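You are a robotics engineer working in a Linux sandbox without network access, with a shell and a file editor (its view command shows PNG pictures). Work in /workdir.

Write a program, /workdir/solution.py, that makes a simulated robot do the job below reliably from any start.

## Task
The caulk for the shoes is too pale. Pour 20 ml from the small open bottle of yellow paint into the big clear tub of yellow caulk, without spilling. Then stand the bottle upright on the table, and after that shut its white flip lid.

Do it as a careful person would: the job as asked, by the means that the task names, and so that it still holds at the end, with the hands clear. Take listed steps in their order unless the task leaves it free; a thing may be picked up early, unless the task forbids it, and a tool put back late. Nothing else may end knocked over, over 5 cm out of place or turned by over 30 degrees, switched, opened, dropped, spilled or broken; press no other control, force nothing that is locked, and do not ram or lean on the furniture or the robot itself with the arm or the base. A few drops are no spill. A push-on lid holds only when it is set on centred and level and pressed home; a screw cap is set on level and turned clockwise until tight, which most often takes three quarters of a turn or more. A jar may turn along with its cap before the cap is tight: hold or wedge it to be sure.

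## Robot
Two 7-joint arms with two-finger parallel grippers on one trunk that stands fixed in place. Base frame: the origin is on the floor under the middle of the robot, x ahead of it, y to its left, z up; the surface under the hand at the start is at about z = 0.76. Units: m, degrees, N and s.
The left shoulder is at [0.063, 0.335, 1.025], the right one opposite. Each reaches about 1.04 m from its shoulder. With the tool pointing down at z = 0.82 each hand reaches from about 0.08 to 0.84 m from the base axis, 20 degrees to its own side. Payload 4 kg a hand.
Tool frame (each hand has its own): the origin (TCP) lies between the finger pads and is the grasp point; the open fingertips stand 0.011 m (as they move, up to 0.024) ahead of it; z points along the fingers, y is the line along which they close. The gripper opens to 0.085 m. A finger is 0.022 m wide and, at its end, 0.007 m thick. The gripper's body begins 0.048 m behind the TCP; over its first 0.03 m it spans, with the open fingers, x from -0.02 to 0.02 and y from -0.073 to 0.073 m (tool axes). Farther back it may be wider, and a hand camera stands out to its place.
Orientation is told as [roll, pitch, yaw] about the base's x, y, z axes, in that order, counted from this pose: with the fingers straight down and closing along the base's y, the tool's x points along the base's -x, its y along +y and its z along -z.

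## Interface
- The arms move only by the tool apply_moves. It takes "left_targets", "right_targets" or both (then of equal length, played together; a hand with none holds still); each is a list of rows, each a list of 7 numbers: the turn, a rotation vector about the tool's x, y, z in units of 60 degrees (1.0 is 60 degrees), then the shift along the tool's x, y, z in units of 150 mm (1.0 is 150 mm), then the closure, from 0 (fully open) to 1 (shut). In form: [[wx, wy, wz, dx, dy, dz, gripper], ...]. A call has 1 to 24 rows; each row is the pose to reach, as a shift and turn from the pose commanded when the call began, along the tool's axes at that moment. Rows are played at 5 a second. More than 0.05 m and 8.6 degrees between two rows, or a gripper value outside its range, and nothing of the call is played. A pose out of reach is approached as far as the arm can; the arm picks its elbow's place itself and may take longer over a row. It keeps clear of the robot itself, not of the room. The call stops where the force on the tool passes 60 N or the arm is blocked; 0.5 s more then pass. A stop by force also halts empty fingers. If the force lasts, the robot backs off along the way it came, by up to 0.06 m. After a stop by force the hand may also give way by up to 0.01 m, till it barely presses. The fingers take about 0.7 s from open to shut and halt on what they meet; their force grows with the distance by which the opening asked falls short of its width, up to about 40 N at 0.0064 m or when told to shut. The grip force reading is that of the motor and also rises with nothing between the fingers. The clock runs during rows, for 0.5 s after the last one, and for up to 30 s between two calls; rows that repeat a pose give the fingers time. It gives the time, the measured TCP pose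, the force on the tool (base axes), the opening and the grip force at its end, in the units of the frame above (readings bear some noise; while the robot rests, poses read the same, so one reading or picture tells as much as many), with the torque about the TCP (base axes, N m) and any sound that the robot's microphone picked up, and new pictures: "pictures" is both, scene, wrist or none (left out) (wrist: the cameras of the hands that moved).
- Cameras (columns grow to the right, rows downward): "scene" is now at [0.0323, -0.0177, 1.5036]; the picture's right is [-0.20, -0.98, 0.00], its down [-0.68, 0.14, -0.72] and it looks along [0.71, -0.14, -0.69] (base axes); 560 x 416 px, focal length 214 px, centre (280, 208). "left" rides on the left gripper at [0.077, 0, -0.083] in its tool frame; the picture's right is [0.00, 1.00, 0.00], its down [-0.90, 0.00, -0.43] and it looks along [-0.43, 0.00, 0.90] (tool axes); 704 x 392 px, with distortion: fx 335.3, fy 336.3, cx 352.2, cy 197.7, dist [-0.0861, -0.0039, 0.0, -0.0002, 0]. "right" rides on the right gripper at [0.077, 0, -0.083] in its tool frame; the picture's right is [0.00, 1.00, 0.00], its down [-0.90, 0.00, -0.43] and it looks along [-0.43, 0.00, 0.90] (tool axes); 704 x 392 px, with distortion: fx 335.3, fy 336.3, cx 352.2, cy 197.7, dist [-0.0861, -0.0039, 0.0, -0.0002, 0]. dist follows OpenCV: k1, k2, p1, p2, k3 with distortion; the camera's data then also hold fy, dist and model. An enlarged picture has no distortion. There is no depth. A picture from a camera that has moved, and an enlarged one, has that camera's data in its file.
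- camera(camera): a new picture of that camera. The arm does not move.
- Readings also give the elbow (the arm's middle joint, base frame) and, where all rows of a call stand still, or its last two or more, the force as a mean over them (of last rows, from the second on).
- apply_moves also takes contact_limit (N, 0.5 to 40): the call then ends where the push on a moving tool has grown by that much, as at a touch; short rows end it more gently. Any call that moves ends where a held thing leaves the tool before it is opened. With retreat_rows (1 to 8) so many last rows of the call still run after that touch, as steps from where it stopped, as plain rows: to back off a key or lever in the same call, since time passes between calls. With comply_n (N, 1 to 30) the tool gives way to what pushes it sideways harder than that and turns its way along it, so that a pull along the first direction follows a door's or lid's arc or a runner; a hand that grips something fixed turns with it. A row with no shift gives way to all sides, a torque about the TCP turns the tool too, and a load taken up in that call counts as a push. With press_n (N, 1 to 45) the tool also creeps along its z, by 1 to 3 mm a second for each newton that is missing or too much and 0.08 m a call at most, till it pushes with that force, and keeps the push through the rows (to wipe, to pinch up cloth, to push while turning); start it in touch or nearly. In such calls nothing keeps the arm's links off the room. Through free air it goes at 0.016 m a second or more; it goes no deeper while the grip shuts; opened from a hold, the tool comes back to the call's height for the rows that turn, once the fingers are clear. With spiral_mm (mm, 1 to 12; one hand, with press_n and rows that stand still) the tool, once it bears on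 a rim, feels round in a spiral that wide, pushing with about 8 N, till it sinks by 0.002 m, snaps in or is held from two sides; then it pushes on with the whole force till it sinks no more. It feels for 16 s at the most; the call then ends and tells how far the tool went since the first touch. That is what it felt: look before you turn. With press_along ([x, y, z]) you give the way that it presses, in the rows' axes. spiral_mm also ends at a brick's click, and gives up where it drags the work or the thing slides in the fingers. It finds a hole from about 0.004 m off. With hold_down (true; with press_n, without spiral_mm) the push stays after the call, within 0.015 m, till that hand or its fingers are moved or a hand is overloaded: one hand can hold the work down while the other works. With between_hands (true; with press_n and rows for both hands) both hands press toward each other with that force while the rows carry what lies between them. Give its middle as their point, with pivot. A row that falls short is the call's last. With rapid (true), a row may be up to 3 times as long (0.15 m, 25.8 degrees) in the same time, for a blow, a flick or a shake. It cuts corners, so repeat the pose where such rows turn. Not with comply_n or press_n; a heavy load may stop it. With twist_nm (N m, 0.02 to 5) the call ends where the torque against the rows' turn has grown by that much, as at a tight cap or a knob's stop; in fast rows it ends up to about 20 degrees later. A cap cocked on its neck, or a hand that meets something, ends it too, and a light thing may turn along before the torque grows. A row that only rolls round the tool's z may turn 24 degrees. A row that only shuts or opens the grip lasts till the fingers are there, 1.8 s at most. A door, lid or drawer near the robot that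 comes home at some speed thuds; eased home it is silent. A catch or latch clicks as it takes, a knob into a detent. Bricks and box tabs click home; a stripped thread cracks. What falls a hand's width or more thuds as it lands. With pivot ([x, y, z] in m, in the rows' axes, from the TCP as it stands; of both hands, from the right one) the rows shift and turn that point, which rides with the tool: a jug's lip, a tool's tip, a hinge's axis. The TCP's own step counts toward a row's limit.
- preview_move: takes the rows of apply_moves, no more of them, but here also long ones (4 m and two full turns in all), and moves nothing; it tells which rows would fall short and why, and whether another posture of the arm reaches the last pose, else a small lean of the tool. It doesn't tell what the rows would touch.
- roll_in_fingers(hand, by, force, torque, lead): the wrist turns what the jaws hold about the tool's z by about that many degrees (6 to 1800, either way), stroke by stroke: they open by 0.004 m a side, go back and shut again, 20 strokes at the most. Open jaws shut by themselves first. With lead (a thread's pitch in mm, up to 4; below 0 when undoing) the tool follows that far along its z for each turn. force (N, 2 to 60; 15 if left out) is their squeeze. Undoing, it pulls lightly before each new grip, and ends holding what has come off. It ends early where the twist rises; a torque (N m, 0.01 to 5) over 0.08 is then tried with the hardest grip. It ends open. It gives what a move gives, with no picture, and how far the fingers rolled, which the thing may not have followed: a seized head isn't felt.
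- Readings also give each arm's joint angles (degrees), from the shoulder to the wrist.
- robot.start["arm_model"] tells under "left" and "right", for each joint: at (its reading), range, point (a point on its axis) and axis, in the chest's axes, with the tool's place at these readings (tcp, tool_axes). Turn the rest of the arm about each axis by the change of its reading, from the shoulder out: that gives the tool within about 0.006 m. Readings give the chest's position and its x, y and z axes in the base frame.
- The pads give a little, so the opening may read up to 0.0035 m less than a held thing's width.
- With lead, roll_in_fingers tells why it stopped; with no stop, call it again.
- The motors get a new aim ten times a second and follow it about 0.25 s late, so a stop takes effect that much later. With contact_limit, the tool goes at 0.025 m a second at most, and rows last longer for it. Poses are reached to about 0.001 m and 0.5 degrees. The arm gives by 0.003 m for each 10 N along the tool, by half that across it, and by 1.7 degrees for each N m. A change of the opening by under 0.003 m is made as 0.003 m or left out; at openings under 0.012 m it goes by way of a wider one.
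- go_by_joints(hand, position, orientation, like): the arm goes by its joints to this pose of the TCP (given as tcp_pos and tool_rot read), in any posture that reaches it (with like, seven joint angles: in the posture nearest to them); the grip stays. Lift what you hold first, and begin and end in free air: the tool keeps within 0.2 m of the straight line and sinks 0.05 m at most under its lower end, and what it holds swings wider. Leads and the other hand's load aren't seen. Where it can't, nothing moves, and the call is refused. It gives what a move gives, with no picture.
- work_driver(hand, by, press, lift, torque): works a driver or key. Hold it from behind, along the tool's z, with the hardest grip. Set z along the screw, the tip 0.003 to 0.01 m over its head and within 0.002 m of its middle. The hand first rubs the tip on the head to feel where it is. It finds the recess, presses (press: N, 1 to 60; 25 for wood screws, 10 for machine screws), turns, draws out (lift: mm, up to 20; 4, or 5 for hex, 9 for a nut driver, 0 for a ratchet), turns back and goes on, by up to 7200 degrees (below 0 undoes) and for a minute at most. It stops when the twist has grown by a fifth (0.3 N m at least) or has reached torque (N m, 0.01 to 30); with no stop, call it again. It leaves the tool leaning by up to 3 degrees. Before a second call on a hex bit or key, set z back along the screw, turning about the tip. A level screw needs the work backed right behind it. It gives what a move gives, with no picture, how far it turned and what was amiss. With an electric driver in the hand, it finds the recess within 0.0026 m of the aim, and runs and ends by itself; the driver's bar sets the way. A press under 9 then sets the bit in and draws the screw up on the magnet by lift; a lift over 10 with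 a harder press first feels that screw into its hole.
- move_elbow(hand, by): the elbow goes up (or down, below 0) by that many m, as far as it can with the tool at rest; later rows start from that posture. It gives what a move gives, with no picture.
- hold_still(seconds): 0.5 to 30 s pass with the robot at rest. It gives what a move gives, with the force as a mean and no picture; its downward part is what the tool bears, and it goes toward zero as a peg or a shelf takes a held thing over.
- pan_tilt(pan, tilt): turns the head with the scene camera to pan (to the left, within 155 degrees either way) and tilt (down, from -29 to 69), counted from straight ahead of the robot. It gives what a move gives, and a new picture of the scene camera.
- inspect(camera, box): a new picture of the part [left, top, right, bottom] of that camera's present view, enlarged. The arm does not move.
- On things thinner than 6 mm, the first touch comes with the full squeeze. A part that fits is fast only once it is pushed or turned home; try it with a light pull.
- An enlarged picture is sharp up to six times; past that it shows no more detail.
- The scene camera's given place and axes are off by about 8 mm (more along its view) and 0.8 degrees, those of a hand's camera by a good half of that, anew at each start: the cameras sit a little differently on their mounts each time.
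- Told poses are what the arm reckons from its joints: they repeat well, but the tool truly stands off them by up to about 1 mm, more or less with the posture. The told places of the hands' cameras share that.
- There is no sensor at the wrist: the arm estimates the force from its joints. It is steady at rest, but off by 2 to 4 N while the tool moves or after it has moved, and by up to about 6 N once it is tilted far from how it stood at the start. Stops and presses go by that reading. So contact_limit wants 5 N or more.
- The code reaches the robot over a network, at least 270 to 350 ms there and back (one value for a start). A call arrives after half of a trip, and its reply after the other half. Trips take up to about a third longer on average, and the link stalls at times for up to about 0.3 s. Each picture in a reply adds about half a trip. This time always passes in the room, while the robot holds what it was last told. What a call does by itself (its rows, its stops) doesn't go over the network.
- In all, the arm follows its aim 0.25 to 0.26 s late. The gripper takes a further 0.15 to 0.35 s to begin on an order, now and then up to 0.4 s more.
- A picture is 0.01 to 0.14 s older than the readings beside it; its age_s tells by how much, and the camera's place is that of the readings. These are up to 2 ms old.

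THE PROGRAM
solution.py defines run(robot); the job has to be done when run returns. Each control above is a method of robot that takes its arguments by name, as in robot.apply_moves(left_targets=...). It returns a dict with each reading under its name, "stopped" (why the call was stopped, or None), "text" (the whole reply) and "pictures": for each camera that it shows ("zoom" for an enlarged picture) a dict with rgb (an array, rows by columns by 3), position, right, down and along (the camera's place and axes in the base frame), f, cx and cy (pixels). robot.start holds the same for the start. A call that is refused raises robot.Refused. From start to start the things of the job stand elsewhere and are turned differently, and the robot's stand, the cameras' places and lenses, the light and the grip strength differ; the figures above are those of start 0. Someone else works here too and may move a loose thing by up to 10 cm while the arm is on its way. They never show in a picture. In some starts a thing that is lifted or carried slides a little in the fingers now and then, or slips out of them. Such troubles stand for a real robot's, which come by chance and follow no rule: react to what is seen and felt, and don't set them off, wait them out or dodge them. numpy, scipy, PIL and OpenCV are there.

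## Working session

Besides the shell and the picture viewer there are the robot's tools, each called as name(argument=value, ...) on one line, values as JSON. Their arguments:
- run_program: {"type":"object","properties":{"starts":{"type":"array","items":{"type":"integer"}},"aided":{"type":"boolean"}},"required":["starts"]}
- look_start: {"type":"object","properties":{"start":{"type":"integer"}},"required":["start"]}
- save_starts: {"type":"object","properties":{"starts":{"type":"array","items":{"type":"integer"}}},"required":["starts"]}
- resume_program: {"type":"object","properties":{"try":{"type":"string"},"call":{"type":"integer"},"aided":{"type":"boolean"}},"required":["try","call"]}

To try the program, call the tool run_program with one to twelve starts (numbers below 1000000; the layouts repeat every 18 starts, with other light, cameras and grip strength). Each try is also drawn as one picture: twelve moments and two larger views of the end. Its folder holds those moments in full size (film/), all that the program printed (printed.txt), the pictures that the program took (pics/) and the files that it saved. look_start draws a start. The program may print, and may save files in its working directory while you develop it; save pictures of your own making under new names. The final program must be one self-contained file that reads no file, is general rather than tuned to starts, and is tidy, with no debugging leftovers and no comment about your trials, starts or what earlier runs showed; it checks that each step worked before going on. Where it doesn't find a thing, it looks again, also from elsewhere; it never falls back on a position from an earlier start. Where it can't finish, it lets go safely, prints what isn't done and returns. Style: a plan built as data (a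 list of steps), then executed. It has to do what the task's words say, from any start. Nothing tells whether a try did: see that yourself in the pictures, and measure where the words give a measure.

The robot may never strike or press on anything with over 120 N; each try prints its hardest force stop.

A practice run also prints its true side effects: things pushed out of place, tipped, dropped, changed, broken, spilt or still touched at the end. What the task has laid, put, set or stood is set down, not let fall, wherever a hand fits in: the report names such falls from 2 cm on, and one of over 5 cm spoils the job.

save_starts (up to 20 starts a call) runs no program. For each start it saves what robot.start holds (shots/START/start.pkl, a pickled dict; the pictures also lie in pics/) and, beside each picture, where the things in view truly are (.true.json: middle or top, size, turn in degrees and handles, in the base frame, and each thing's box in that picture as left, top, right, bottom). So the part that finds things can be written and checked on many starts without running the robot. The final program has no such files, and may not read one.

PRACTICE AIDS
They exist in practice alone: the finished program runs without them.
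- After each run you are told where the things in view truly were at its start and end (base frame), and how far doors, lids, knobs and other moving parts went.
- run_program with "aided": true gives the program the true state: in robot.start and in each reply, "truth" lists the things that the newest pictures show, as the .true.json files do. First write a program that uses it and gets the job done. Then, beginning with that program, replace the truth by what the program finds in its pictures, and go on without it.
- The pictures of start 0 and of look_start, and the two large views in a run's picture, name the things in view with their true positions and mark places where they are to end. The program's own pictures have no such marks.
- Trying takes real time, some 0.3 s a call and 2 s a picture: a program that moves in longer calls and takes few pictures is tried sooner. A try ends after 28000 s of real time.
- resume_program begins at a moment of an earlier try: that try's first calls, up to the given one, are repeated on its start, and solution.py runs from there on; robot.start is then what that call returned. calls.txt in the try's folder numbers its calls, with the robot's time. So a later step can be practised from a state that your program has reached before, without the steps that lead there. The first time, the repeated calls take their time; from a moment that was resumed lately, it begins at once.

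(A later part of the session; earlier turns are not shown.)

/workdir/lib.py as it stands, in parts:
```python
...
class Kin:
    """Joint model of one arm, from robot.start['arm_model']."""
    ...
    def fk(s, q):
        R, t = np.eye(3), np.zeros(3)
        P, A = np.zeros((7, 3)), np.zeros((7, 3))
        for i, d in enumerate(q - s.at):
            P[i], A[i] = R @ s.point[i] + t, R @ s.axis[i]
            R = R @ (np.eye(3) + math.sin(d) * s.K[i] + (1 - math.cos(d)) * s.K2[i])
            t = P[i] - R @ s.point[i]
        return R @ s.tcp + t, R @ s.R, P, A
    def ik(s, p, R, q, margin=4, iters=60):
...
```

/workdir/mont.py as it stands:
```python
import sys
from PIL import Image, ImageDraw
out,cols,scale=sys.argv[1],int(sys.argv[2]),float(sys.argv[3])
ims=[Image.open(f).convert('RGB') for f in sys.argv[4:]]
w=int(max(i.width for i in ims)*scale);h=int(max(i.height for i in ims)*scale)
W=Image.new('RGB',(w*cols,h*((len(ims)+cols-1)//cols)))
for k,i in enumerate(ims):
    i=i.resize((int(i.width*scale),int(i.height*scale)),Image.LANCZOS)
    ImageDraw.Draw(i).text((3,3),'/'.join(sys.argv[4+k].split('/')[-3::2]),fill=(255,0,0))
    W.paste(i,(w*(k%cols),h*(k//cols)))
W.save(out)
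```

run_program(starts=[6], aided=true)

```text
start 6: the program ran to its end; ended at 56 s after 33 calls; force stops 0; side effects: none; picture: runs/018_start6/film.png
truly, at the start (base frame, m): paint bottle middle [0.663, 0.087, 0.811], turned 170.0 degrees; ice cream tub middle [0.353, 0.021, 0.828], turned -12.0 degrees; craft table top [0.71, -0.025, 0.76], turned -90.0 degrees; flip lid middle [0.659, 0.061, 0.872], turned to 128.0 degrees (shut 0.0, open 150.0); plastic spatula middle [0.62, -0.233, 0.764], turned 27.0 degrees; shoe strap middle [0.795, -0.196, 0.892], turned to -58.0 degrees (shut -58.0, open 70.0)
truly, at the end (base frame, m): paint bottle middle [0.58, 0.12, 0.811], turned 144.0 degrees; ice cream tub middle [0.353, 0.021, 0.828], turned -12.0 degrees; craft table top [0.71, -0.025, 0.76], turned -90.0 degrees; flip lid middle [0.58, 0.12, 0.865], turned to 0.0 degrees (shut 0.0, open 150.0); gun trigger middle [0.643, 0.315, 0.779], turned to -0.0 degrees (shut 0.0, open 42.0); caulking gun middle [0.701, 0.285, 0.782], turned -43.0 degrees; plunger rod middle [0.662, 0.373, 0.789], slid to 0.1072 (shut 0.0, open 0.2); release tab middle [0.643, 0.389, 0.789], turned to -0.0 degrees (shut 0.0, open 10.0); half-used caulk cartridge middle [0.784, 0.255, 0.788], turned -44.0 degrees; clear square lid middle [0.86, 0.08, 0.763], turned -68.0 degrees; plastic spoon middle [0.883, 0.125, 0.766], turned -20.0 degrees; plastic spatula middle [0.62, -0.233, 0.764], turned 27.0 degrees; caulked platform shoe middle [0.791, -0.187, 0.866], turned -66.0 degrees; foil dish middle [0.87, 0.408, 0.773], turned -90.0 degrees; stirring stick middle [0.881, 0.411, 0.776], turned 14.0 degrees; jar cap middle [0.967, -0.002, 0.825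], turned -88.0 degrees
truly, parts that move: flip lid turns from 0 (shut) to 150 (open) degrees: 128 at the start, -0 to 128 on the way, 0 at the end; shoe strap turns from -58 (shut) to 70 (open) degrees: -58 at the start, -58 to -58 on the way, -58 at the end; gun trigger turns from 0 (shut) to 42 (open) degrees: -0 at the start, -0 to -0 on the way, -0 at the end; plunger rod slides from 0 (shut) to 200 (open) mm: 107.2 at the start, 107.2 to 107.2 on the way, 107.2 at the end; release tab turns from 0 (shut) to 10 (open) degrees: -0 at the start, -0 to -0 on the way, -0 at the end
joints left [-41.3, 49.0, -51.9, 120.2, 57.9, -22.0, 2.3] None
joints right [36.5, -5.1, 37.7, 120.9, -35.4, 48.0, 77.2] None
move left [0.663 0.087 0.825] err 0.0009 0.1 [-20.7, 64.0, -36.9, 109.4, 43.7, -32.6, 17.4] F [-1.2, 1.1, 3.9] t 19.5
move left [0.58  0.12  0.825] err 0.0020 0.3 [-48.7, 100.6, -86.3, 103.0, 63.3, 30.6, 42.3] F [-1.0, 1.3, 2.8] t 21.9
move left [0.58  0.12  0.805] err 0.0014 0.4 [-48.4, 102.1, -84.9, 102.4, 63.9, 30.3, 44.0] F [-0.3, 0.7, 2.2] t 23.7
{'name': 'paint bottle', 'centre': [0.58, 0.12, 0.811], 'size': [0.033, 0.033, 0.102], 'yaw': 144.0, 'tilt': 0, 'foot_top_z': [0.76, 0.862]}
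move right [0.537 0.06  0.887] err 0.0007 0.1 [45.8, 34.6, 18.4, 104.4, -70.9, 23.2, 83.0] F [-0.7, 1.6, 0.5] t 32.6
(0.045, 0.006) 128.0 0 [-0.3, 2.1, 1.2] [-1.2, 0.7, 3.0] None [] []
(0.04, 0.01) 124.1 0 [-0.3, 1.5, 0.2] [-1.1, 0.9, 2.8] None [] []
(0.035, 0.014) 107.0 0 [-1.2, 2.0, 1.2] [-1.1, 0.8, 2.7] None [] []
(0.028, 0.018) 86.9 0 [-0.7, 1.6, 0.6] [-1.1, 0.6, 2.8] None [] []
(0.02, 0.021) 69.9 0 [0.0, 1.1, 0.3] [-1.1, 0.8, 2.9] None [] []
(0.012, 0.022) 58.1 0 [-0.7, 0.8, 1.9] [-1.0, 0.7, 2.7] None [] []
(0.004, 0.021) 44.7 0 [-0.3, 1.7, 0.3] [-1.0, 0.7, 2.9] None [] []
(-0.002, 0.017) 29.2 0 [-0.6, 2.1, 1.4] [-1.2, 0.9, 2.9] None [] []
(-0.004, 0.013) -0.0 0 [-0.2, 1.8, 1.4] [-0.9, 0.7, 2.7] None ['heard: click'] ['heard: click']
0.011 -0.0 0 [0.4, 1.8, 2.9] [-1.3, 0.7, 2.7] None [] []
0.009 -0.0 0 [-0.4, 2.0, 6.0] [-0.9, 1.2, 2.7] None [] []
0.007 -0.0 0 [-3.1, 0.9, 10.0] [1.3, -0.3, 4.6] None [] []
0.005 -0.0 0 [-3.7, -0.4, 18.8] [2.0, 1.2, 4.1] None [] []
0.003 -0.0 1 [-6.0, -0.8, 27.4] [2.6, 1.2, 4.0] None [] []
0.001 -0.0 1 [-8.0, -1.2, 36.1] [3.3, 2.1, 4.5] None [] []
move right [0.554 0.085 0.962] err 0.0308 1.8 [53.3, 34.8, 28.8, 94.5, -55.8, 33.4, 63.1] F [0.2, 2.4, 1.2] t 51.6
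up 0.0 0 [0.2, 2.4, 1.2] [-1.6, 0.1, 3.9] None [] []
move left [0.563 0.181 0.835] err 0.0008 0.1 [-56.7, 101.6, -89.9, 104.2, 58.8, 38.8, 48.2] F [-0.6, 1.0, 4.5] t 55.4
end 0.0 0 [-0.2, 2.3, 1.6] [-0.6, 1.0, 4.5] None [] []
```

```bash
cd /workdir; D=$(ls -d runs/* | tail -1); P=$D/pics; head -16 $D/printed.txt | cut -c1-170; python3 mont.py pics/a.png 3 0.7 $(ls $P/*.png| sort | tail -9)
```

```text
joints left [-41.3, 49.0, -51.9, 120.2, 57.9, -22.0, 2.3] None
joints right [36.5, -5.1, 37.7, 120.9, -35.4, 48.0, 77.2] None
move left [0.663 0.087 0.825] err 0.0009 0.1 [-20.7, 64.0, -36.9, 109.4, 43.7, -32.6, 17.4] F [-1.2, 1.1, 3.9] t 19.5
move left [0.58  0.12  0.825] err 0.0020 0.3 [-48.7, 100.6, -86.3, 103.0, 63.3, 30.6, 42.3] F [-1.0, 1.3, 2.8] t 21.9
move left [0.58  0.12  0.805] err 0.0014 0.4 [-48.4, 102.1, -84.9, 102.4, 63.9, 30.3, 44.0] F [-0.3, 0.7, 2.2] t 23.7
{'name': 'paint bottle', 'centre': [0.58, 0.12, 0.811], 'size': [0.033, 0.033, 0.102], 'yaw': 144.0, 'tilt': 0, 'foot_top_z': [0.76, 0.862]}
move right [0.537 0.06  0.887] err 0.0007 0.1 [45.8, 34.6, 18.4, 104.4, -70.9, 23.2, 83.0] F [-0.7, 1.6, 0.5] t 32.6
(0.045, 0.006) 128.0 0 [-0.3, 2.1, 1.2] [-1.2, 0.7, 3.0] None [] []
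(0.04, 0.01) 124.1 0 [-0.3, 1.5, 0.2] [-1.1, 0.9, 2.8] None [] []
(0.035, 0.014) 107.0 0 [-1.2, 2.0, 1.2] [-1.1, 0.8, 2.7] None [] []
(0.028, 0.018) 86.9 0 [-0.7, 1.6, 0.6] [-1.1, 0.6, 2.8] None [] []
(0.02, 0.021) 69.9 0 [0.0, 1.1, 0.3] [-1.1, 0.8, 2.9] None [] []
(0.012, 0.022) 58.1 0 [-0.7, 0.8, 1.9] [-1.0, 0.7, 2.7] None [] []
(0.004, 0.021) 44.7 0 [-0.3, 1.7, 0.3] [-1.0, 0.7, 2.9] None [] []
(-0.002, 0.017) 29.2 0 [-0.6, 2.1, 1.4] [-1.2, 0.9, 2.9] None [] []
(-0.004, 0.013) -0.0 0 [-0.2, 1.8, 1.4] [-0.9, 0.7, 2.7] None ['heard: click'] ['heard: click']
```

View /workdir/pics/a.png

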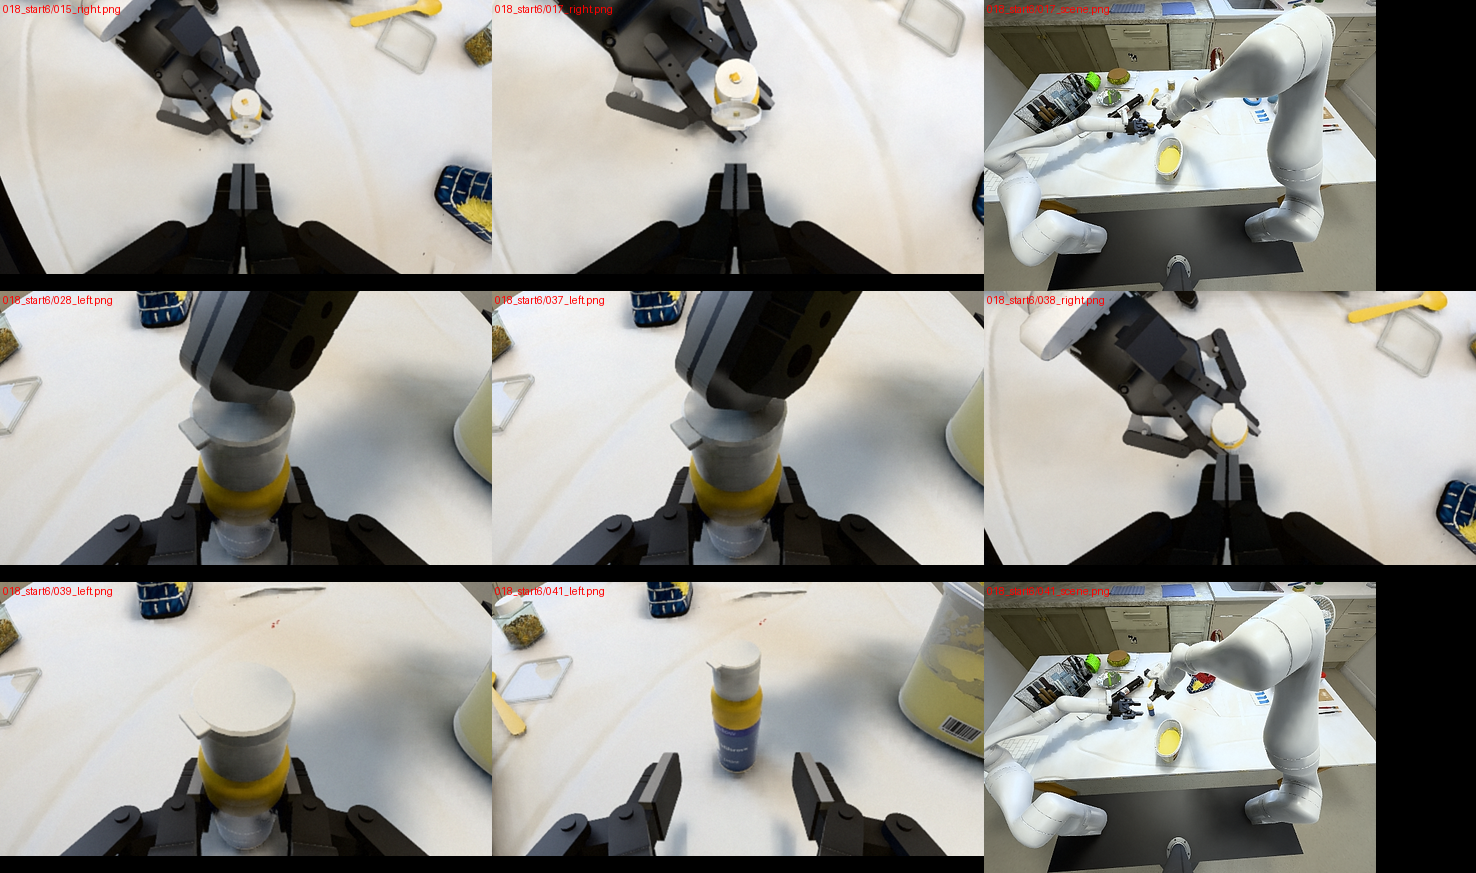

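```bash
cd /workdir; cat > t2.py <<'E'
from lib import *
import pickle
d=pickle.load(open('shots/6/start.pkl','rb'))
np.set_printoptions(precision=3,suppress=True,linewidth=150)
k=Kin(d,'left')
def follow(q,poses):
    for p,R in poses:
        q=k.ik(p,R,q,margin=1)
        if q is None: return None
    return q
def line(a,b,n=20):
    rv = Rot.from_matrix(b[1] @ a[1].T).as_rotvec()
    return [(a[0] + (b[0] - a[0]) * i / n, Rot.from_rotvec(rv * i / n).as_matrix() @ a[1]) for i in range(1, n + 1)]
for a,b in [([-20.7, 64.0, -36.9, 109.4, 43.7, -32.6, 17.4],[-48.7, 100.6, -86.3, 103.0, 63.3, 30.6, 42.3]),
  ([14.7, 49.2, -39.4, 94.7, -65.7, -66.8, 55.7],[14.8, 45.1, -50.7, 122.5, -32.0, -55.1, 46.1]),
  ([13.1, 38.9, -52.5, 120.6, -37.7, -48.8, 49.1],[52.7, 48.8, -22.8, 115.5, -51.9, -86.1, 101.2]),
  ([55.1, 50.6, -19.4, 115.3, -51.1, -89.3, 105.9],[66.2, 57.9, -0.1, 115.6, -44.8, -101.1, 131.9]),
  ([65.9, 59.4, 0.6, 115.7, -44.5, -102.1, 130.5],[48.4, 50.3, -25.7, 116.8, -49.3, -81.8, 87.5]),
  ([-48.4, 102.1, -84.9, 102.4, 63.9, 30.3, 44.0],[-56.7, 101.6, -89.9, 104.2, 58.8, 38.8, 48.2])]:
    qa,qb=np.radians(a),np.radians(b)
    print(np.degrees(follow(qa,line(k.fk(qa)[:2],k.fk(qb)[:2]))).round(),b, k.fk(qb)[2][3])
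E
python3 t2.py
```

```text
[-33.  67. -40. 104. 116. -33. -30.] [-48.7, 100.6, -86.3, 103.0, 63.3, 30.6, 42.3] [0.325 0.649 0.954]
[ 15.  45. -51. 123. -32. -55.  46.] [14.8, 45.1, -50.7, 122.5, -32.0, -55.1, 46.1] [0.347 0.262 1.325]
[ 53.  49. -23. 115. -52. -86. 101.] [52.7, 48.8, -22.8, 115.5, -51.9, -86.1, 101.2] [0.255 0.083 1.304]
[  65.   58.   -2.  116.  -44. -102.  133.] [66.2, 57.9, -0.1, 115.6, -44.8, -101.1, 131.9] [0.209 0.006 1.249]
[ 48.  50. -26. 117. -49. -82.  87.] [48.4, 50.3, -25.7, 116.8, -49.3, -81.8, 87.5] [0.278 0.093 1.296]
[-57. 101. -90. 104.  59.  39.  48.] [-56.7, 101.6, -89.9, 104.2, 58.8, 38.8, 48.2] [0.277 0.682 0.947]
```

```bash
cd /workdir
cat > p1_geom.py <<'E'
"""Pour 20 ml of paint into the tub of caulk, stand the bottle on the table and shut its lid.

The left hand handles the bottle, the right hand watches the tub and shuts the lid.  The bottle
is opaque, so the paint is measured by weight, before and after the pour.
"""
import math
from collections import namedtuple

import cv2
import numpy as np
from scipy.optimize import minimize
from scipy.spatial import cKDTree
from scipy.spatial.transform import Rotation

HOLDER, HELPER = 'left', 'right'
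TABLE_Z = 0.76

# The things of the job (m); heights count from their feet.
BOTTLE_RADIUS, CAP_RADIUS, BOTTLE_HEIGHT = 0.0165, 0.0138, 0.102
TUB_HALF_AXES, TUB_HEIGHT = (0.095, 0.058), 0.136

UP = np.array([0.0, 0.0, 1.0])
FINGERS_DOWN = np.diag([-1.0, 1.0, -1.0])


class Trouble(Exception):
    """A step did not work out."""


# ---------------------------------------------------------------- geometry

Pose = namedtuple('Pose', 'p R')


def heading(azimuth):
    return np.array([math.cos(math.radians(azimuth)), math.sin(math.radians(azimuth)), 0.0])


def azimuth_of(vector):
    return math.degrees(math.atan2(vector[1], vector[0]))


def wrap(angle):
    return (angle + 180.0) % 360.0 - 180.0


def turn(axis, degrees):
    return cv2.Rodrigues(np.asarray(axis, float) / np.linalg.norm(axis) * math.radians(degrees))[0]


def turn_between(first, second):
    """The rotation vector (degrees, base axes) that takes one orientation to another."""
    return np.degrees(Rotation.from_matrix(second @ first.T).as_rotvec())


def aim(azimuth, dip):
    """Tool axes with the fingers along an azimuth, `dip` degrees under level, the camera on top."""
    z = heading(azimuth) * math.cos(math.radians(dip)) - UP * math.sin(math.radians(dip))
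    y = heading(azimuth - 90)
    return np.column_stack([np.cross(y, z), y, z])


def compose(outer, inner):
    return Pose(outer.p + outer.R @ inner.p, outer.R @ inner.R)


def invert(pose):
    return Pose(-pose.R.T @ pose.p, pose.R.T)


def shifted(pose, by):
    return Pose(pose.p + by, pose.R)


def at_height(pose, z):
    return shifted(pose, UP * (z - pose.p[2]))


def backed_off(pose, distance):
    return shifted(pose, -distance * pose.R[:, 2])


def standing(xy, hinge):
    """The bottle's frame: origin in its foot, z along it, x toward the lid's hinge."""
    return Pose(np.array([xy[0], xy[1], TABLE_Z]), turn(UP, hinge))


def lean_of(pose):
    return math.degrees(math.acos(np.clip(pose.R[2, 2], -1, 1)))


def through(poses, step, degrees):
    """Poses along straight lines through the given ones, without the first."""
    path = []
    for a, b in zip(poses, poses[1:]):
        swing = turn_between(a.R, b.R)
        n = max(1, math.ceil(np.linalg.norm(b.p - a.p) / step), math.ceil(np.linalg.norm(swing) / degrees))
        for share in np.arange(1, n + 1) / n:
            path.append(Pose(a.p + (b.p - a.p) * share, cv2.Rodrigues(np.radians(swing) * share)[0] @ a.R))
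    return path


class Kinematics:
    """The joints of one arm, in the base frame; angles in radians."""

    def __init__(self, start, hand):
        model = start['arm_model'][hand]
        chest, origin = np.array(start['chest axes']).T, np.array(start['chest position'])
        self.at = np.radians(model['at'])
        self.low, self.high = np.radians(model['range']).T
        self.points = np.array(model['point']) @ chest.T + origin
        axes = np.array(model['axis']) @ chest.T
        self.axes = axes / np.linalg.norm(axes, axis=1)[:, None]
        self.tool = Pose(chest @ model['tcp'] + origin,
                         Rotation.from_matrix(chest @ np.array(model['tool_axes']).T).as_matrix())

    def forward(self, q):
        """The tool's pose, and a point on each joint's axis with that axis."""
        R, t = np.eye(3), np.zeros(3)
        points, axes = np.zeros((7, 3)), np.zeros((7, 3))
        for i, change in enumerate(q - self.at):
            points[i], axes[i] = R @ self.points[i] + t, R @ self.axes[i]
            R = R @ cv2.Rodrigues(self.axes[i] * change)[0]
            t = points[i] - R @ self.points[i]
        return compose(Pose(t, R), self.tool), points, axes

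    def solve(self, goal, q, rounds=25):
        """The posture near q that reaches the goal, with its joints' places; None if there is none."""
        for _ in range(rounds):
            tool, points, axes = self.forward(q)
            error = np.concatenate([goal.p - tool.p, 0.3 * cv2.Rodrigues(goal.R @ tool.R.T)[0].ravel()])
            if np.linalg.norm(error) < 2e-3:
                return q, points
            jacobian = np.vstack([np.cross(axes, tool.p - points).T, 0.3 * axes.T])
            change = jacobian.T @ np.linalg.solve(jacobian @ jacobian.T + 1e-4 * np.eye(6), error)
            q = np.clip(q + change * min(1.0, 0.5 / np.abs(change).max()), self.low, self.high)
        return None


E
cat > p3_plan.py <<'E'
# ---------------------------------------------------------------- choosing poses and postures

GRIP_HEIGHT = 0.055
APPROACH = 0.075
CARRY_Z, TRAVEL_Z = 0.99, 1.05
WORK_DIP = 20
SHUT_TIP = 0.024

# Balls (x, y, z, radius in the tool frame) that cover a hand from its fingers to the wrist.
HAND_BALLS = np.array(
    [[0, s * y, z, r] for s in (-1, 1) for y, z, r in ((0.04, 0.003, 0.014), (0.045, -0.025, 0.018), (0.051, -0.06, 0.022))]
    + [[0, 0, -0.065, 0.025], [0.077, 0, -0.095, 0.026], [0.055, 0.025, -0.155, 0.028], [0.055, -0.025, -0.155, 0.028]]
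    + [[0, 0, z, 0.045] for z in (-0.105, -0.145, -0.19, -0.24, -0.3)])
LINK_RADIUS = 0.055

# Postures (degrees) to start a search from: elbow up, turned in and out, the wrist bent either way.
SEEDS = [[0, 50, 0, 110, 30, -55, -20], [25, 55, 30, 110, 40, -70, -45], [-20, 50, -35, 110, 60, -55, -20],
         [15, 50, -35, 110, -40, -60, 45], [0, 55, 0, 100, 90, -60, -60], [35, 30, 20, 105, -70, 40, 80]]


def hand_balls(pose):
    return HAND_BALLS[:, :3] @ pose.R.T + pose.p, HAND_BALLS[:, 3]


def arm_balls(pose, joints):
    """Balls over the hand, the forearm and the outer half of the upper arm."""
    centres, radii = hand_balls(pose)
    shoulder, elbow, wrist = joints[1], joints[3], joints[5]
    links = np.vstack([np.linspace(wrist, elbow, 6), np.linspace(elbow, (elbow + shoulder) / 2, 4)[1:]])
    return np.vstack([centres, links]), np.concatenate([radii, np.full(len(links), LINK_RADIUS)])


def tub_points(tub):
    """Points on the tub's wall and over its mouth."""
    angles = np.linspace(0, 2 * math.pi, 60, endpoint=False)
    ring = np.column_stack([TUB_HALF_AXES[0] * np.cos(angles), TUB_HALF_AXES[1] * np.sin(angles), 0 * angles])
    wall = [ring * (0.8 + 0.2 * share) + UP * TUB_HEIGHT * share for share in np.linspace(0.1, 1, 10)]
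    mouth = [ring * share + UP * TUB_HEIGHT for share in (0.2, 0.5, 0.75)]
    return np.vstack(wall + mouth) @ tub.R.T + tub.p


class Room:
    """What the arms must keep off: the table and a cloud of points."""

    def __init__(self, *clouds):
        self.tree = cKDTree(np.vstack(clouds))

    def gap(self, centres, radii):
        return min((self.tree.query(centres)[0] - radii).min(), (centres[:, 2] - radii).min() - TABLE_Z + 0.01)

    def hand_gap(self, poses):
        balls = [hand_balls(pose) for pose in poses]
        return self.gap(np.vstack([centres for centres, _ in balls]), np.concatenate([radii for _, radii in balls]))


def ease(kinematics, room, path, q, straight_wrist_ok=False):
    """How comfortably an arm follows a path from posture q (1 is ample, 0 is not at all), and its last posture."""
    worst = 1.0
    for pose in path:
        found = kinematics.solve(pose, q, rounds=8)
        if found is None or np.abs(found[0] - q).max() > math.radians(45):
            return -1.0, q
        q, joints = found
        to_limits = math.degrees(min((q - kinematics.low).min(), (kinematics.high - q).min()))
        wrist_bend = 1.0 if straight_wrist_ok else 0.25 + abs(math.degrees(q[5])) / 60
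        elbow_height = (joints[3, 2] - TABLE_Z - 0.12) / 0.2
        worst = min(worst, to_limits / 12, wrist_bend, elbow_height, room.gap(*arm_balls(pose, joints)) / 0.035)
        if worst <= 0:
            break
    return worst, q


def best_posture(kinematics, room, poses, straight_wrist_ok=False):
    """The posture at the first of the poses from which the rest are easiest to follow: (ease, posture)."""
    path = poses[:1] + through(poses, 0.06, 15)
    best = (-1.0, None)
    for seed in SEEDS:
        found = kinematics.solve(poses[0], np.radians(seed))
        if found is not None:
            score = ease(kinematics, room, path, found[0], straight_wrist_ok)[0]
            if score > best[0]:
                best = (score, found[0])
            if score >= 1:
                break
    return best


def pick(options, rate, what, good=0.9, least=0.15):
    """The first option that rates well, else the best one; `rate` gives (ease, detail)."""
    best = (least, None, None)
    for option in options:
        score, detail = rate(option)
        if score > best[0]:
            best = (score, option, detail)
        if score >= good:
            break
    if best[1] is None:
        raise Trouble(f'found no safe way to {what}')
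    return best[1:]


def grip_pose(xy, azimuth, dip):
    return Pose(np.array([xy[0], xy[1], TABLE_Z + GRIP_HEIGHT]), aim(azimuth, dip))


def way_in(grip):
    """From above, down to a spot behind the bottle and on to the grip."""
    ready = backed_off(grip, APPROACH)
    return [at_height(ready, TRAVEL_Z), ready, grip]


def way_over(start, end, z):
    return [at_height(start, z), at_height(end, z), end]


def lid_stroke(bottle, dip):
    """Poses of shut fingers that come under the open lid, swing it over and end just above it."""
    axes = aim(azimuth_of(bottle.R[:, 0]) + 180, dip)
    tips = [(0.075, 0.09), (0.062, 0.002), (0.047, 0.004), (0.040, 0.010), (0.035, 0.014), (0.028, 0.018),
            (0.020, 0.021), (0.012, 0.022), (0.004, 0.021), (-0.002, 0.018)]
    return [backed_off(Pose(bottle.p + bottle.R @ [out, 0, BOTTLE_HEIGHT + up], axes), SHUT_TIP) for out, up in tips]


def pouring_pose(tub, held, azimuth, tilt):
    """The tool's pose with the cap over the tub's middle and the bottle tipped to the hand's left."""
    facing = azimuth_of(held.R.T[:, 2])
    bottle = Pose(np.zeros(3), turn(heading(azimuth), -tilt) @ turn(UP, azimuth - facing))
    tool = compose(bottle, invert(held))
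    cap = bottle.R[:, 2] * BOTTLE_HEIGHT
    return at_height(shifted(tool, tub.p - cap - 0.008 * heading(azimuth + 90)), CARRY_Z)


def watching_pose(tub, azimuth):
    """A pose from which the helper's camera looks steeply down into the tub."""
    return Pose(tub.p + UP * 0.36 - 0.17 * heading(azimuth), aim(azimuth, 45))


E
cat p1_geom.py p3_plan.py > plan_lib.py
cat > truth_lib.py <<'E'
import json,pickle
import numpy as np
def load(s):
    t={}
    for c in ['scene','left','right']:
        for th in json.load(open(f'/workdir/shots/{s}/pics/000_{c}.true.json'))['things']: t.setdefault(th['name'],th)
    return pickle.load(open(f'/workdir/shots/{s}/start.pkl','rb')),t
E
cat > t3.py <<'E'
from plan_lib import *
from truth_lib import load
import time
np.set_printoptions(precision=2,suppress=True,linewidth=150)
def box(c,size,yaw):
    g=np.stack(np.meshgrid(*[np.linspace(-a/2,a/2,int(a/0.015)+2) for a in size]),-1).reshape(-1,3)
    return g@turn(UP,yaw).T+c
for s in range(18):
    d,t=load(s); L,Rr=Kinematics(d,'left'),Kinematics(d,'right')
    off=np.array(t['craft table']['top'])-[.76,-.025,.76]
    clutter=np.vstack([box([.841,-.187,.866],[.2,.085,.21],-66),box([.8,.26,.79],[.24,.06,.06],-43),box([.69,.3,.775],[.1,.12,.04],-43)])+off
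    tub=standing(t['ice cream tub']['centre'],t['ice cream tub']['yaw']); B=t['paint bottle']['centre']
    room=Room(clutter,tub_points(tub)); t0=time.time()
    row=''
    for az in range(-120,1,15):
        sc=[best_posture(L,room,way_in(grip_pose(B,az,dip)))[0] for dip in (20,30)]
        row+=' %d/%d'%tuple(max(0,int(x*9.99)) for x in sc)
    held=compose(invert(grip_pose([0,0],0,20)),standing([0,0],-60))
    row+=' | pour '
    for az in range(-120,1,15):
        sc,q=best_posture(L,room,[pouring_pose(tub,held,az,k) for k in (0,35,70,110)])
        row+=' %d'%max(0,int(sc*9.99))
    row+=' | watch '+' '.join('%d'%max(0,9.99*best_posture(Rr,room,[watching_pose(tub,a)],True)[0]) for a in (30,50,70,90,110))
    print(s,row,round(time.time()-t0,1))
E
python3 t3.py
```

```text
0  0/0 0/0 5/9 7/9 9/9 9/9 9/7 9/7 9/9 | pour  4 5 4 4 5 5 5 5 5 | watch 9 9 9 9 6 0.5
1  0/0 0/0 0/0 9/9 9/9 9/9 7/4 9/7 0/9 | pour  5 5 5 5 4 5 5 4 5 | watch 9 9 9 9 7 0.5
2  0/0 0/0 0/0 4/4 1/1 0/0 0/0 0/0 0/0 | pour  5 5 5 5 5 5 4 5 4 | watch 9 9 9 9 9 0.6
3  0/0 0/0 5/9 7/6 2/2 0/0 0/0 0/0 0/0 | pour  0 5 4 5 5 4 5 4 5 | watch 9 9 9 9 4 0.6
4  0/0 0/0 6/6 9/9 2/1 0/0 0/0 0/0 0/0 | pour  4 5 5 5 5 4 5 4 4 | watch 9 9 9 9 6 0.6
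5  0/0 8/8 7/7 5/5 2/2 0/0 0/0 0/0 0/0 | pour  5 5 5 5 5 4 3 4 5 | watch 9 9 9 9 9 0.6
6  0/0 3/9 5/9 6/9 9/9 9/9 8/7 8/7 0/4 | pour  5 5 4 0 0 0 0 0 2 | watch 9 9 9 9 9 0.5
7  9/9 9/9 9/9 6/6 0/0 0/0 0/0 0/0 0/0 | pour  5 5 5 0 0 0 0 0 1 | watch 9 9 9 9 9 0.4
8  0/0 0/0 9/9 9/9 8/8 0/0 0/0 0/0 0/0 | pour  4 5 4 4 5 5 5 5 5 | watch 9 9 9 9 4 0.5
9  0/0 9/9 9/9 9/9 9/9 9/7 9/7 0/5 0/0 | pour  5 4 4 5 3 1 4 5 5 | watch 9 9 9 9 9 0.5
10  0/0 0/0 5/6 3/3 0/0 0/0 0/0 0/0 0/0 | pour  5 5 5 0 0 0 0 5 4 | watch 9 9 9 9 9 0.5
11  0/0 0/0 4/9 8/9 9/9 9/9 8/6 9/7 9/9 | pour  5 5 5 4 5 4 5 4 4 | watch 9 9 9 9 9 0.5
12  0/0 0/0 6/9 9/9 9/9 9/8 7/4 0/6 0/5 | pour  5 4 5 5 5 3 3 5 4 | watch 9 9 9 9 9 0.5
13  0/0 0/0 0/0 9/9 9/9 9/9 0/5 0/5 0/5 | pour  4 5 4 4 4 0 0 0 0 | watch 9 9 9 9 9 0.5
14  9/9 9/9 9/9 9/9 5/7 0/0 0/0 2/4 0/0 | pour  4 5 4 1 0 0 0 5 5 | watch 9 9 9 9 9 0.4
15  0/0 3/7 6/7 6/6 4/3 0/0 0/0 0/0 0/0 | pour  4 5 5 5 4 5 4 5 4 | watch 9 9 9 9 7 0.6
16  0/0 0/0 4/9 8/9 9/9 9/8 3/3 0/0 0/0 | pour  5 5 4 5 4 5 4 5 5 | watch 9 9 9 9 9 0.5
17  0/0 9/9 9/9 9/9 9/9 7/6 0/0 0/0 0/0 | pour  5 4 5 4 5 4 4 5 5 | watch 9 9 9 9 9 0.5
```

```bash
cd /workdir; cat > p3b_arms.py <<'E'
# ---------------------------------------------------------------- moving

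class Arms:
    """The robot's controls in terms of base-frame poses."""

    def __init__(self, robot):
        self.robot = robot
        self.state = robot.start
        self.kinematics = {hand: Kinematics(robot.start, hand) for hand in (HOLDER, HELPER)}
        self.aimed = {hand: self.pose(hand) for hand in (HOLDER, HELPER)}
        self.closure = {hand: 0.0 for hand in (HOLDER, HELPER)}
        self.heard = ''

    def pose(self, hand):
        tilt = Rotation.from_euler('xyz', self.state[f'{hand}_tool_rot'], degrees=True).as_matrix()
        return Pose(np.array(self.state[f'{hand}_tcp_pos']), tilt @ FINGERS_DOWN)

    def joints(self, hand):
        return np.radians(self.state[f'{hand}_joint angles'])

    def opening(self, hand):
        return self.state[f'{hand}_gripper_width']

    def body(self, hand):
        """Points that stand for an arm in the other arm's way."""
        tool, joints, _ = self.kinematics[hand].forward(self.joints(hand))
        centres, radii = arm_balls(tool, joints)
        return np.vstack([centres + radii[:, None] * side for side in np.vstack([np.eye(3), -np.eye(3)])])

    def call(self, control, **arguments):
        """Runs a control that gives readings; a refusal comes back as a stop."""
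        try:
            self.state = getattr(self.robot, control)(**arguments)
        except self.robot.Refused as refusal:
            self.state = dict(self.robot.hold_still(seconds=0.5), stopped=f'refused: {refusal}')
        self.heard += ' '.join(line for line in self.state['text'].splitlines() if line.startswith('heard'))
        return self.state

    def rest(self, seconds):
        return self.call('hold_still', seconds=seconds)

    def is_at(self, hand, pose, distance, degrees):
        now = self.pose(hand)
        return np.linalg.norm(now.p - pose.p) < distance and np.linalg.norm(turn_between(now.R, pose.R)) < degrees

    def play(self, hand, path, closures=None, **options):
        """One call of apply_moves, a row for each pose; tells why it stopped, or None."""
        origin = invert(self.aimed[hand])
        closures = closures or [self.closure[hand]] * len(path)
        rows = []
        for pose, closure in zip(path, closures):
            change = compose(origin, pose)
            row = np.concatenate([turn_between(np.eye(3), change.R) / 60, change.p / 0.15, [closure]])
            rows.append(np.round(row, 6).tolist())
        stopped = self.call('apply_moves', **{f'{hand}_targets': rows}, **options)['stopped']
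        self.closure[hand] = closures[-1]
        arrived = not stopped and self.is_at(hand, path[-1], 0.004, 1.5)
        self.aimed[hand] = path[-1] if arrived else self.pose(hand)
        return stopped

    def move(self, hand, *goals, step=0.035, degrees=7.0, rows=24):
        """Straight lines through the goals; the hand has to get there."""
        for _ in range(3):
            path = through([self.aimed[hand], *goals], step, degrees)
            for first in range(0, len(path), rows):
                part = path[first:first + rows]
                stopped = self.play(hand, part)
                if stopped or not self.is_at(hand, part[-1], 0.012, 3.0):
                    raise Trouble(f'the {hand} arm did not get through: {stopped or "it fell short"}')
            if self.is_at(hand, goals[-1], 0.004, 1.5):
                return
            goals = goals[-1:]

    def set_fingers(self, hand, closure):
        self.play(hand, [self.aimed[hand]], [closure])

    def travel(self, hand, goal, posture):
        """Up to free air, then by the joints to a goal there."""
        if self.pose(hand).p[2] < TRAVEL_Z - 0.01:
            self.move(hand, at_height(self.aimed[hand], TRAVEL_Z))
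        orientation = Rotation.from_matrix(goal.R @ FINGERS_DOWN).as_euler('xyz', degrees=True)
        stopped = self.call('go_by_joints', hand=hand, position=goal.p.tolist(), orientation=orientation.tolist(),
                            like=np.degrees(posture).tolist())['stopped']
        arrived = not stopped and self.is_at(hand, goal, 0.004, 1.5)
        self.aimed[hand] = goal if arrived else self.pose(hand)
        if not arrived:
            self.move(hand, goal)

    def picture(self, camera):
        return self.robot.camera(camera=camera)['pictures'][camera]


E
cat > d1.py <<'E'
def truth(reply, name):
    for th in reply['truth']:
        if th['name'] == name: return th
def project(pic, P):
    d = np.atleast_2d(P) - pic['position']
    z = d @ pic['along']
    x, y = d @ pic['right'] / z, d @ pic['down'] / z
    g = 1 + pic['dist'][0] * (x*x+y*y) if 'dist' in pic else 1
    return np.column_stack([pic['cx'] + pic['f'] * x*g, pic['cy'] + pic['f'] * y*g])
def run(robot):
    import pickle
    a = Arms(robot); D = []
    def save(tag, pic, r=None):
        r = r or a.state
        D.append(dict(tag=tag, pic=pic, truth=r['truth'], left=tuple(a.pose('left')), right=tuple(a.pose('right')), state={k: v for k, v in a.state.items() if k != 'pictures'}))
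        pickle.dump(D, open('data.pkl', 'wb'))
    def snap(tag, cam):
        r = robot.camera(camera=cam); save(tag, r['pictures'][cam], r); return r['pictures'][cam]
    for c in ('scene', 'left', 'right'): save('start_' + c, robot.start['pictures'][c])
    empty = Room([[9, 9, 9]])
    for hand, s in (('left', 1), ('right', -1)):
        g = Pose(np.array([0.50, 0.27 * s, 1.10]), aim(-55 * s, 35))
        a.travel(hand, g, best_posture(a.kinematics[hand], empty, [g])[1])
    snap('survey_left', 'left'); snap('survey_right', 'right')
    r = a.call('pan_tilt', pan=0, tilt=50); save('survey_scene', r['pictures']['scene'])
    t = truth(r, 'ice cream tub'); tub = standing(t['centre'], t['yaw'])
    room = Room(tub_points(tub))
    g = watching_pose(tub, 70)
    a.travel('right', g, best_posture(a.kinematics['right'], room, [g], True)[1])
    snap('watch', 'right')
    t = truth(a.state, 'paint bottle') or truth(r, 'paint bottle'); B = t['centre']
    (az, dip), q = pick([(-65, 28), (-75, 28), (-90, 28), (-50, 28)], lambda o: best_posture(a.kinematics['left'], room, way_in(grip_pose(B, *o))), 'grip')
    w = way_in(grip_pose(B, az, dip))
    a.travel('left', w[0], q)
    a.set_fingers('left', 0.3)
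    snap('high', 'left')
    a.move('left', shifted(w[1], UP * 0.04)); pic = snap('mid', 'left')
    def zoom(tag, pic):
        c = project(pic, [B[0], B[1], 0.86])[0]
        box = [int(c[0] - 140), int(max(0, c[1] - 90)), int(c[0] + 140), int(max(0, c[1] - 90)) + 156]
        save(tag, robot.inspect(camera='left', box=box)['pictures']['zoom'])
    zoom('mid_zoom', pic)
    a.move('left', w[1]); pic = snap('ready', 'left')
    t = truth(a.state, 'paint bottle')
    if math.dist(t['centre'], B) > 0.005:
        print('MOVED', B, t['centre']); return
    a.move('left', w[2], step=0.02); snap('at', 'left')
    t = truth(a.state, 'paint bottle')
    if math.dist(t['centre'], B) > 0.005:
        print('MOVED2', B, t['centre']); return
    W = []
    for i in range(8):
        a.set_fingers('left', 0.72)
        if i == 0: snap('shut', 'left')
        up = shifted(w[2], UP * 0.0025)
        a.play('left', [up] * 7); f0 = np.array(a.state['left_mean force']); t0 = a.state['time_s']; z = a.pose('left').p[2]
        a.play('left', [up], [0.55]); op = a.opening('left'); k = a.state.get('left_mean force')
        a.rest(0.6); f1 = np.array(a.state['left_mean force'])
        W.append(np.r_[f1 - f0, a.state['time_s'] - t0, (z - w[2].p[2]) * 1000].round(2).tolist())
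        a.play('left', [w[2]])
    a.set_fingers('left', 1.0); snap('reshut', 'left')
    print(az, dip, op, k, W)
    try:
        a.move('left', at_height(w[2], CARRY_Z), step=0.025); snap('lifted', 'left')
        over = pouring_pose(tub, compose(invert(w[2]), standing(B, 0)), -90, 0)
        a.move('left', over, step=0.025); snap('over', 'left'); snap('watch2', 'right')
        a.move('left', at_height(w[2], CARRY_Z), shifted(w[2], UP * 0.015), step=0.025); snap('back', 'left')
    except Trouble as e:
        print(e, a.state['text'][:300]); snap('trouble', 'left'); snap('trouble_scene', 'scene')
E
cat p1_geom.py p3_plan.py p3b_arms.py d1.py > solution.py
```

```text
(no output)
```

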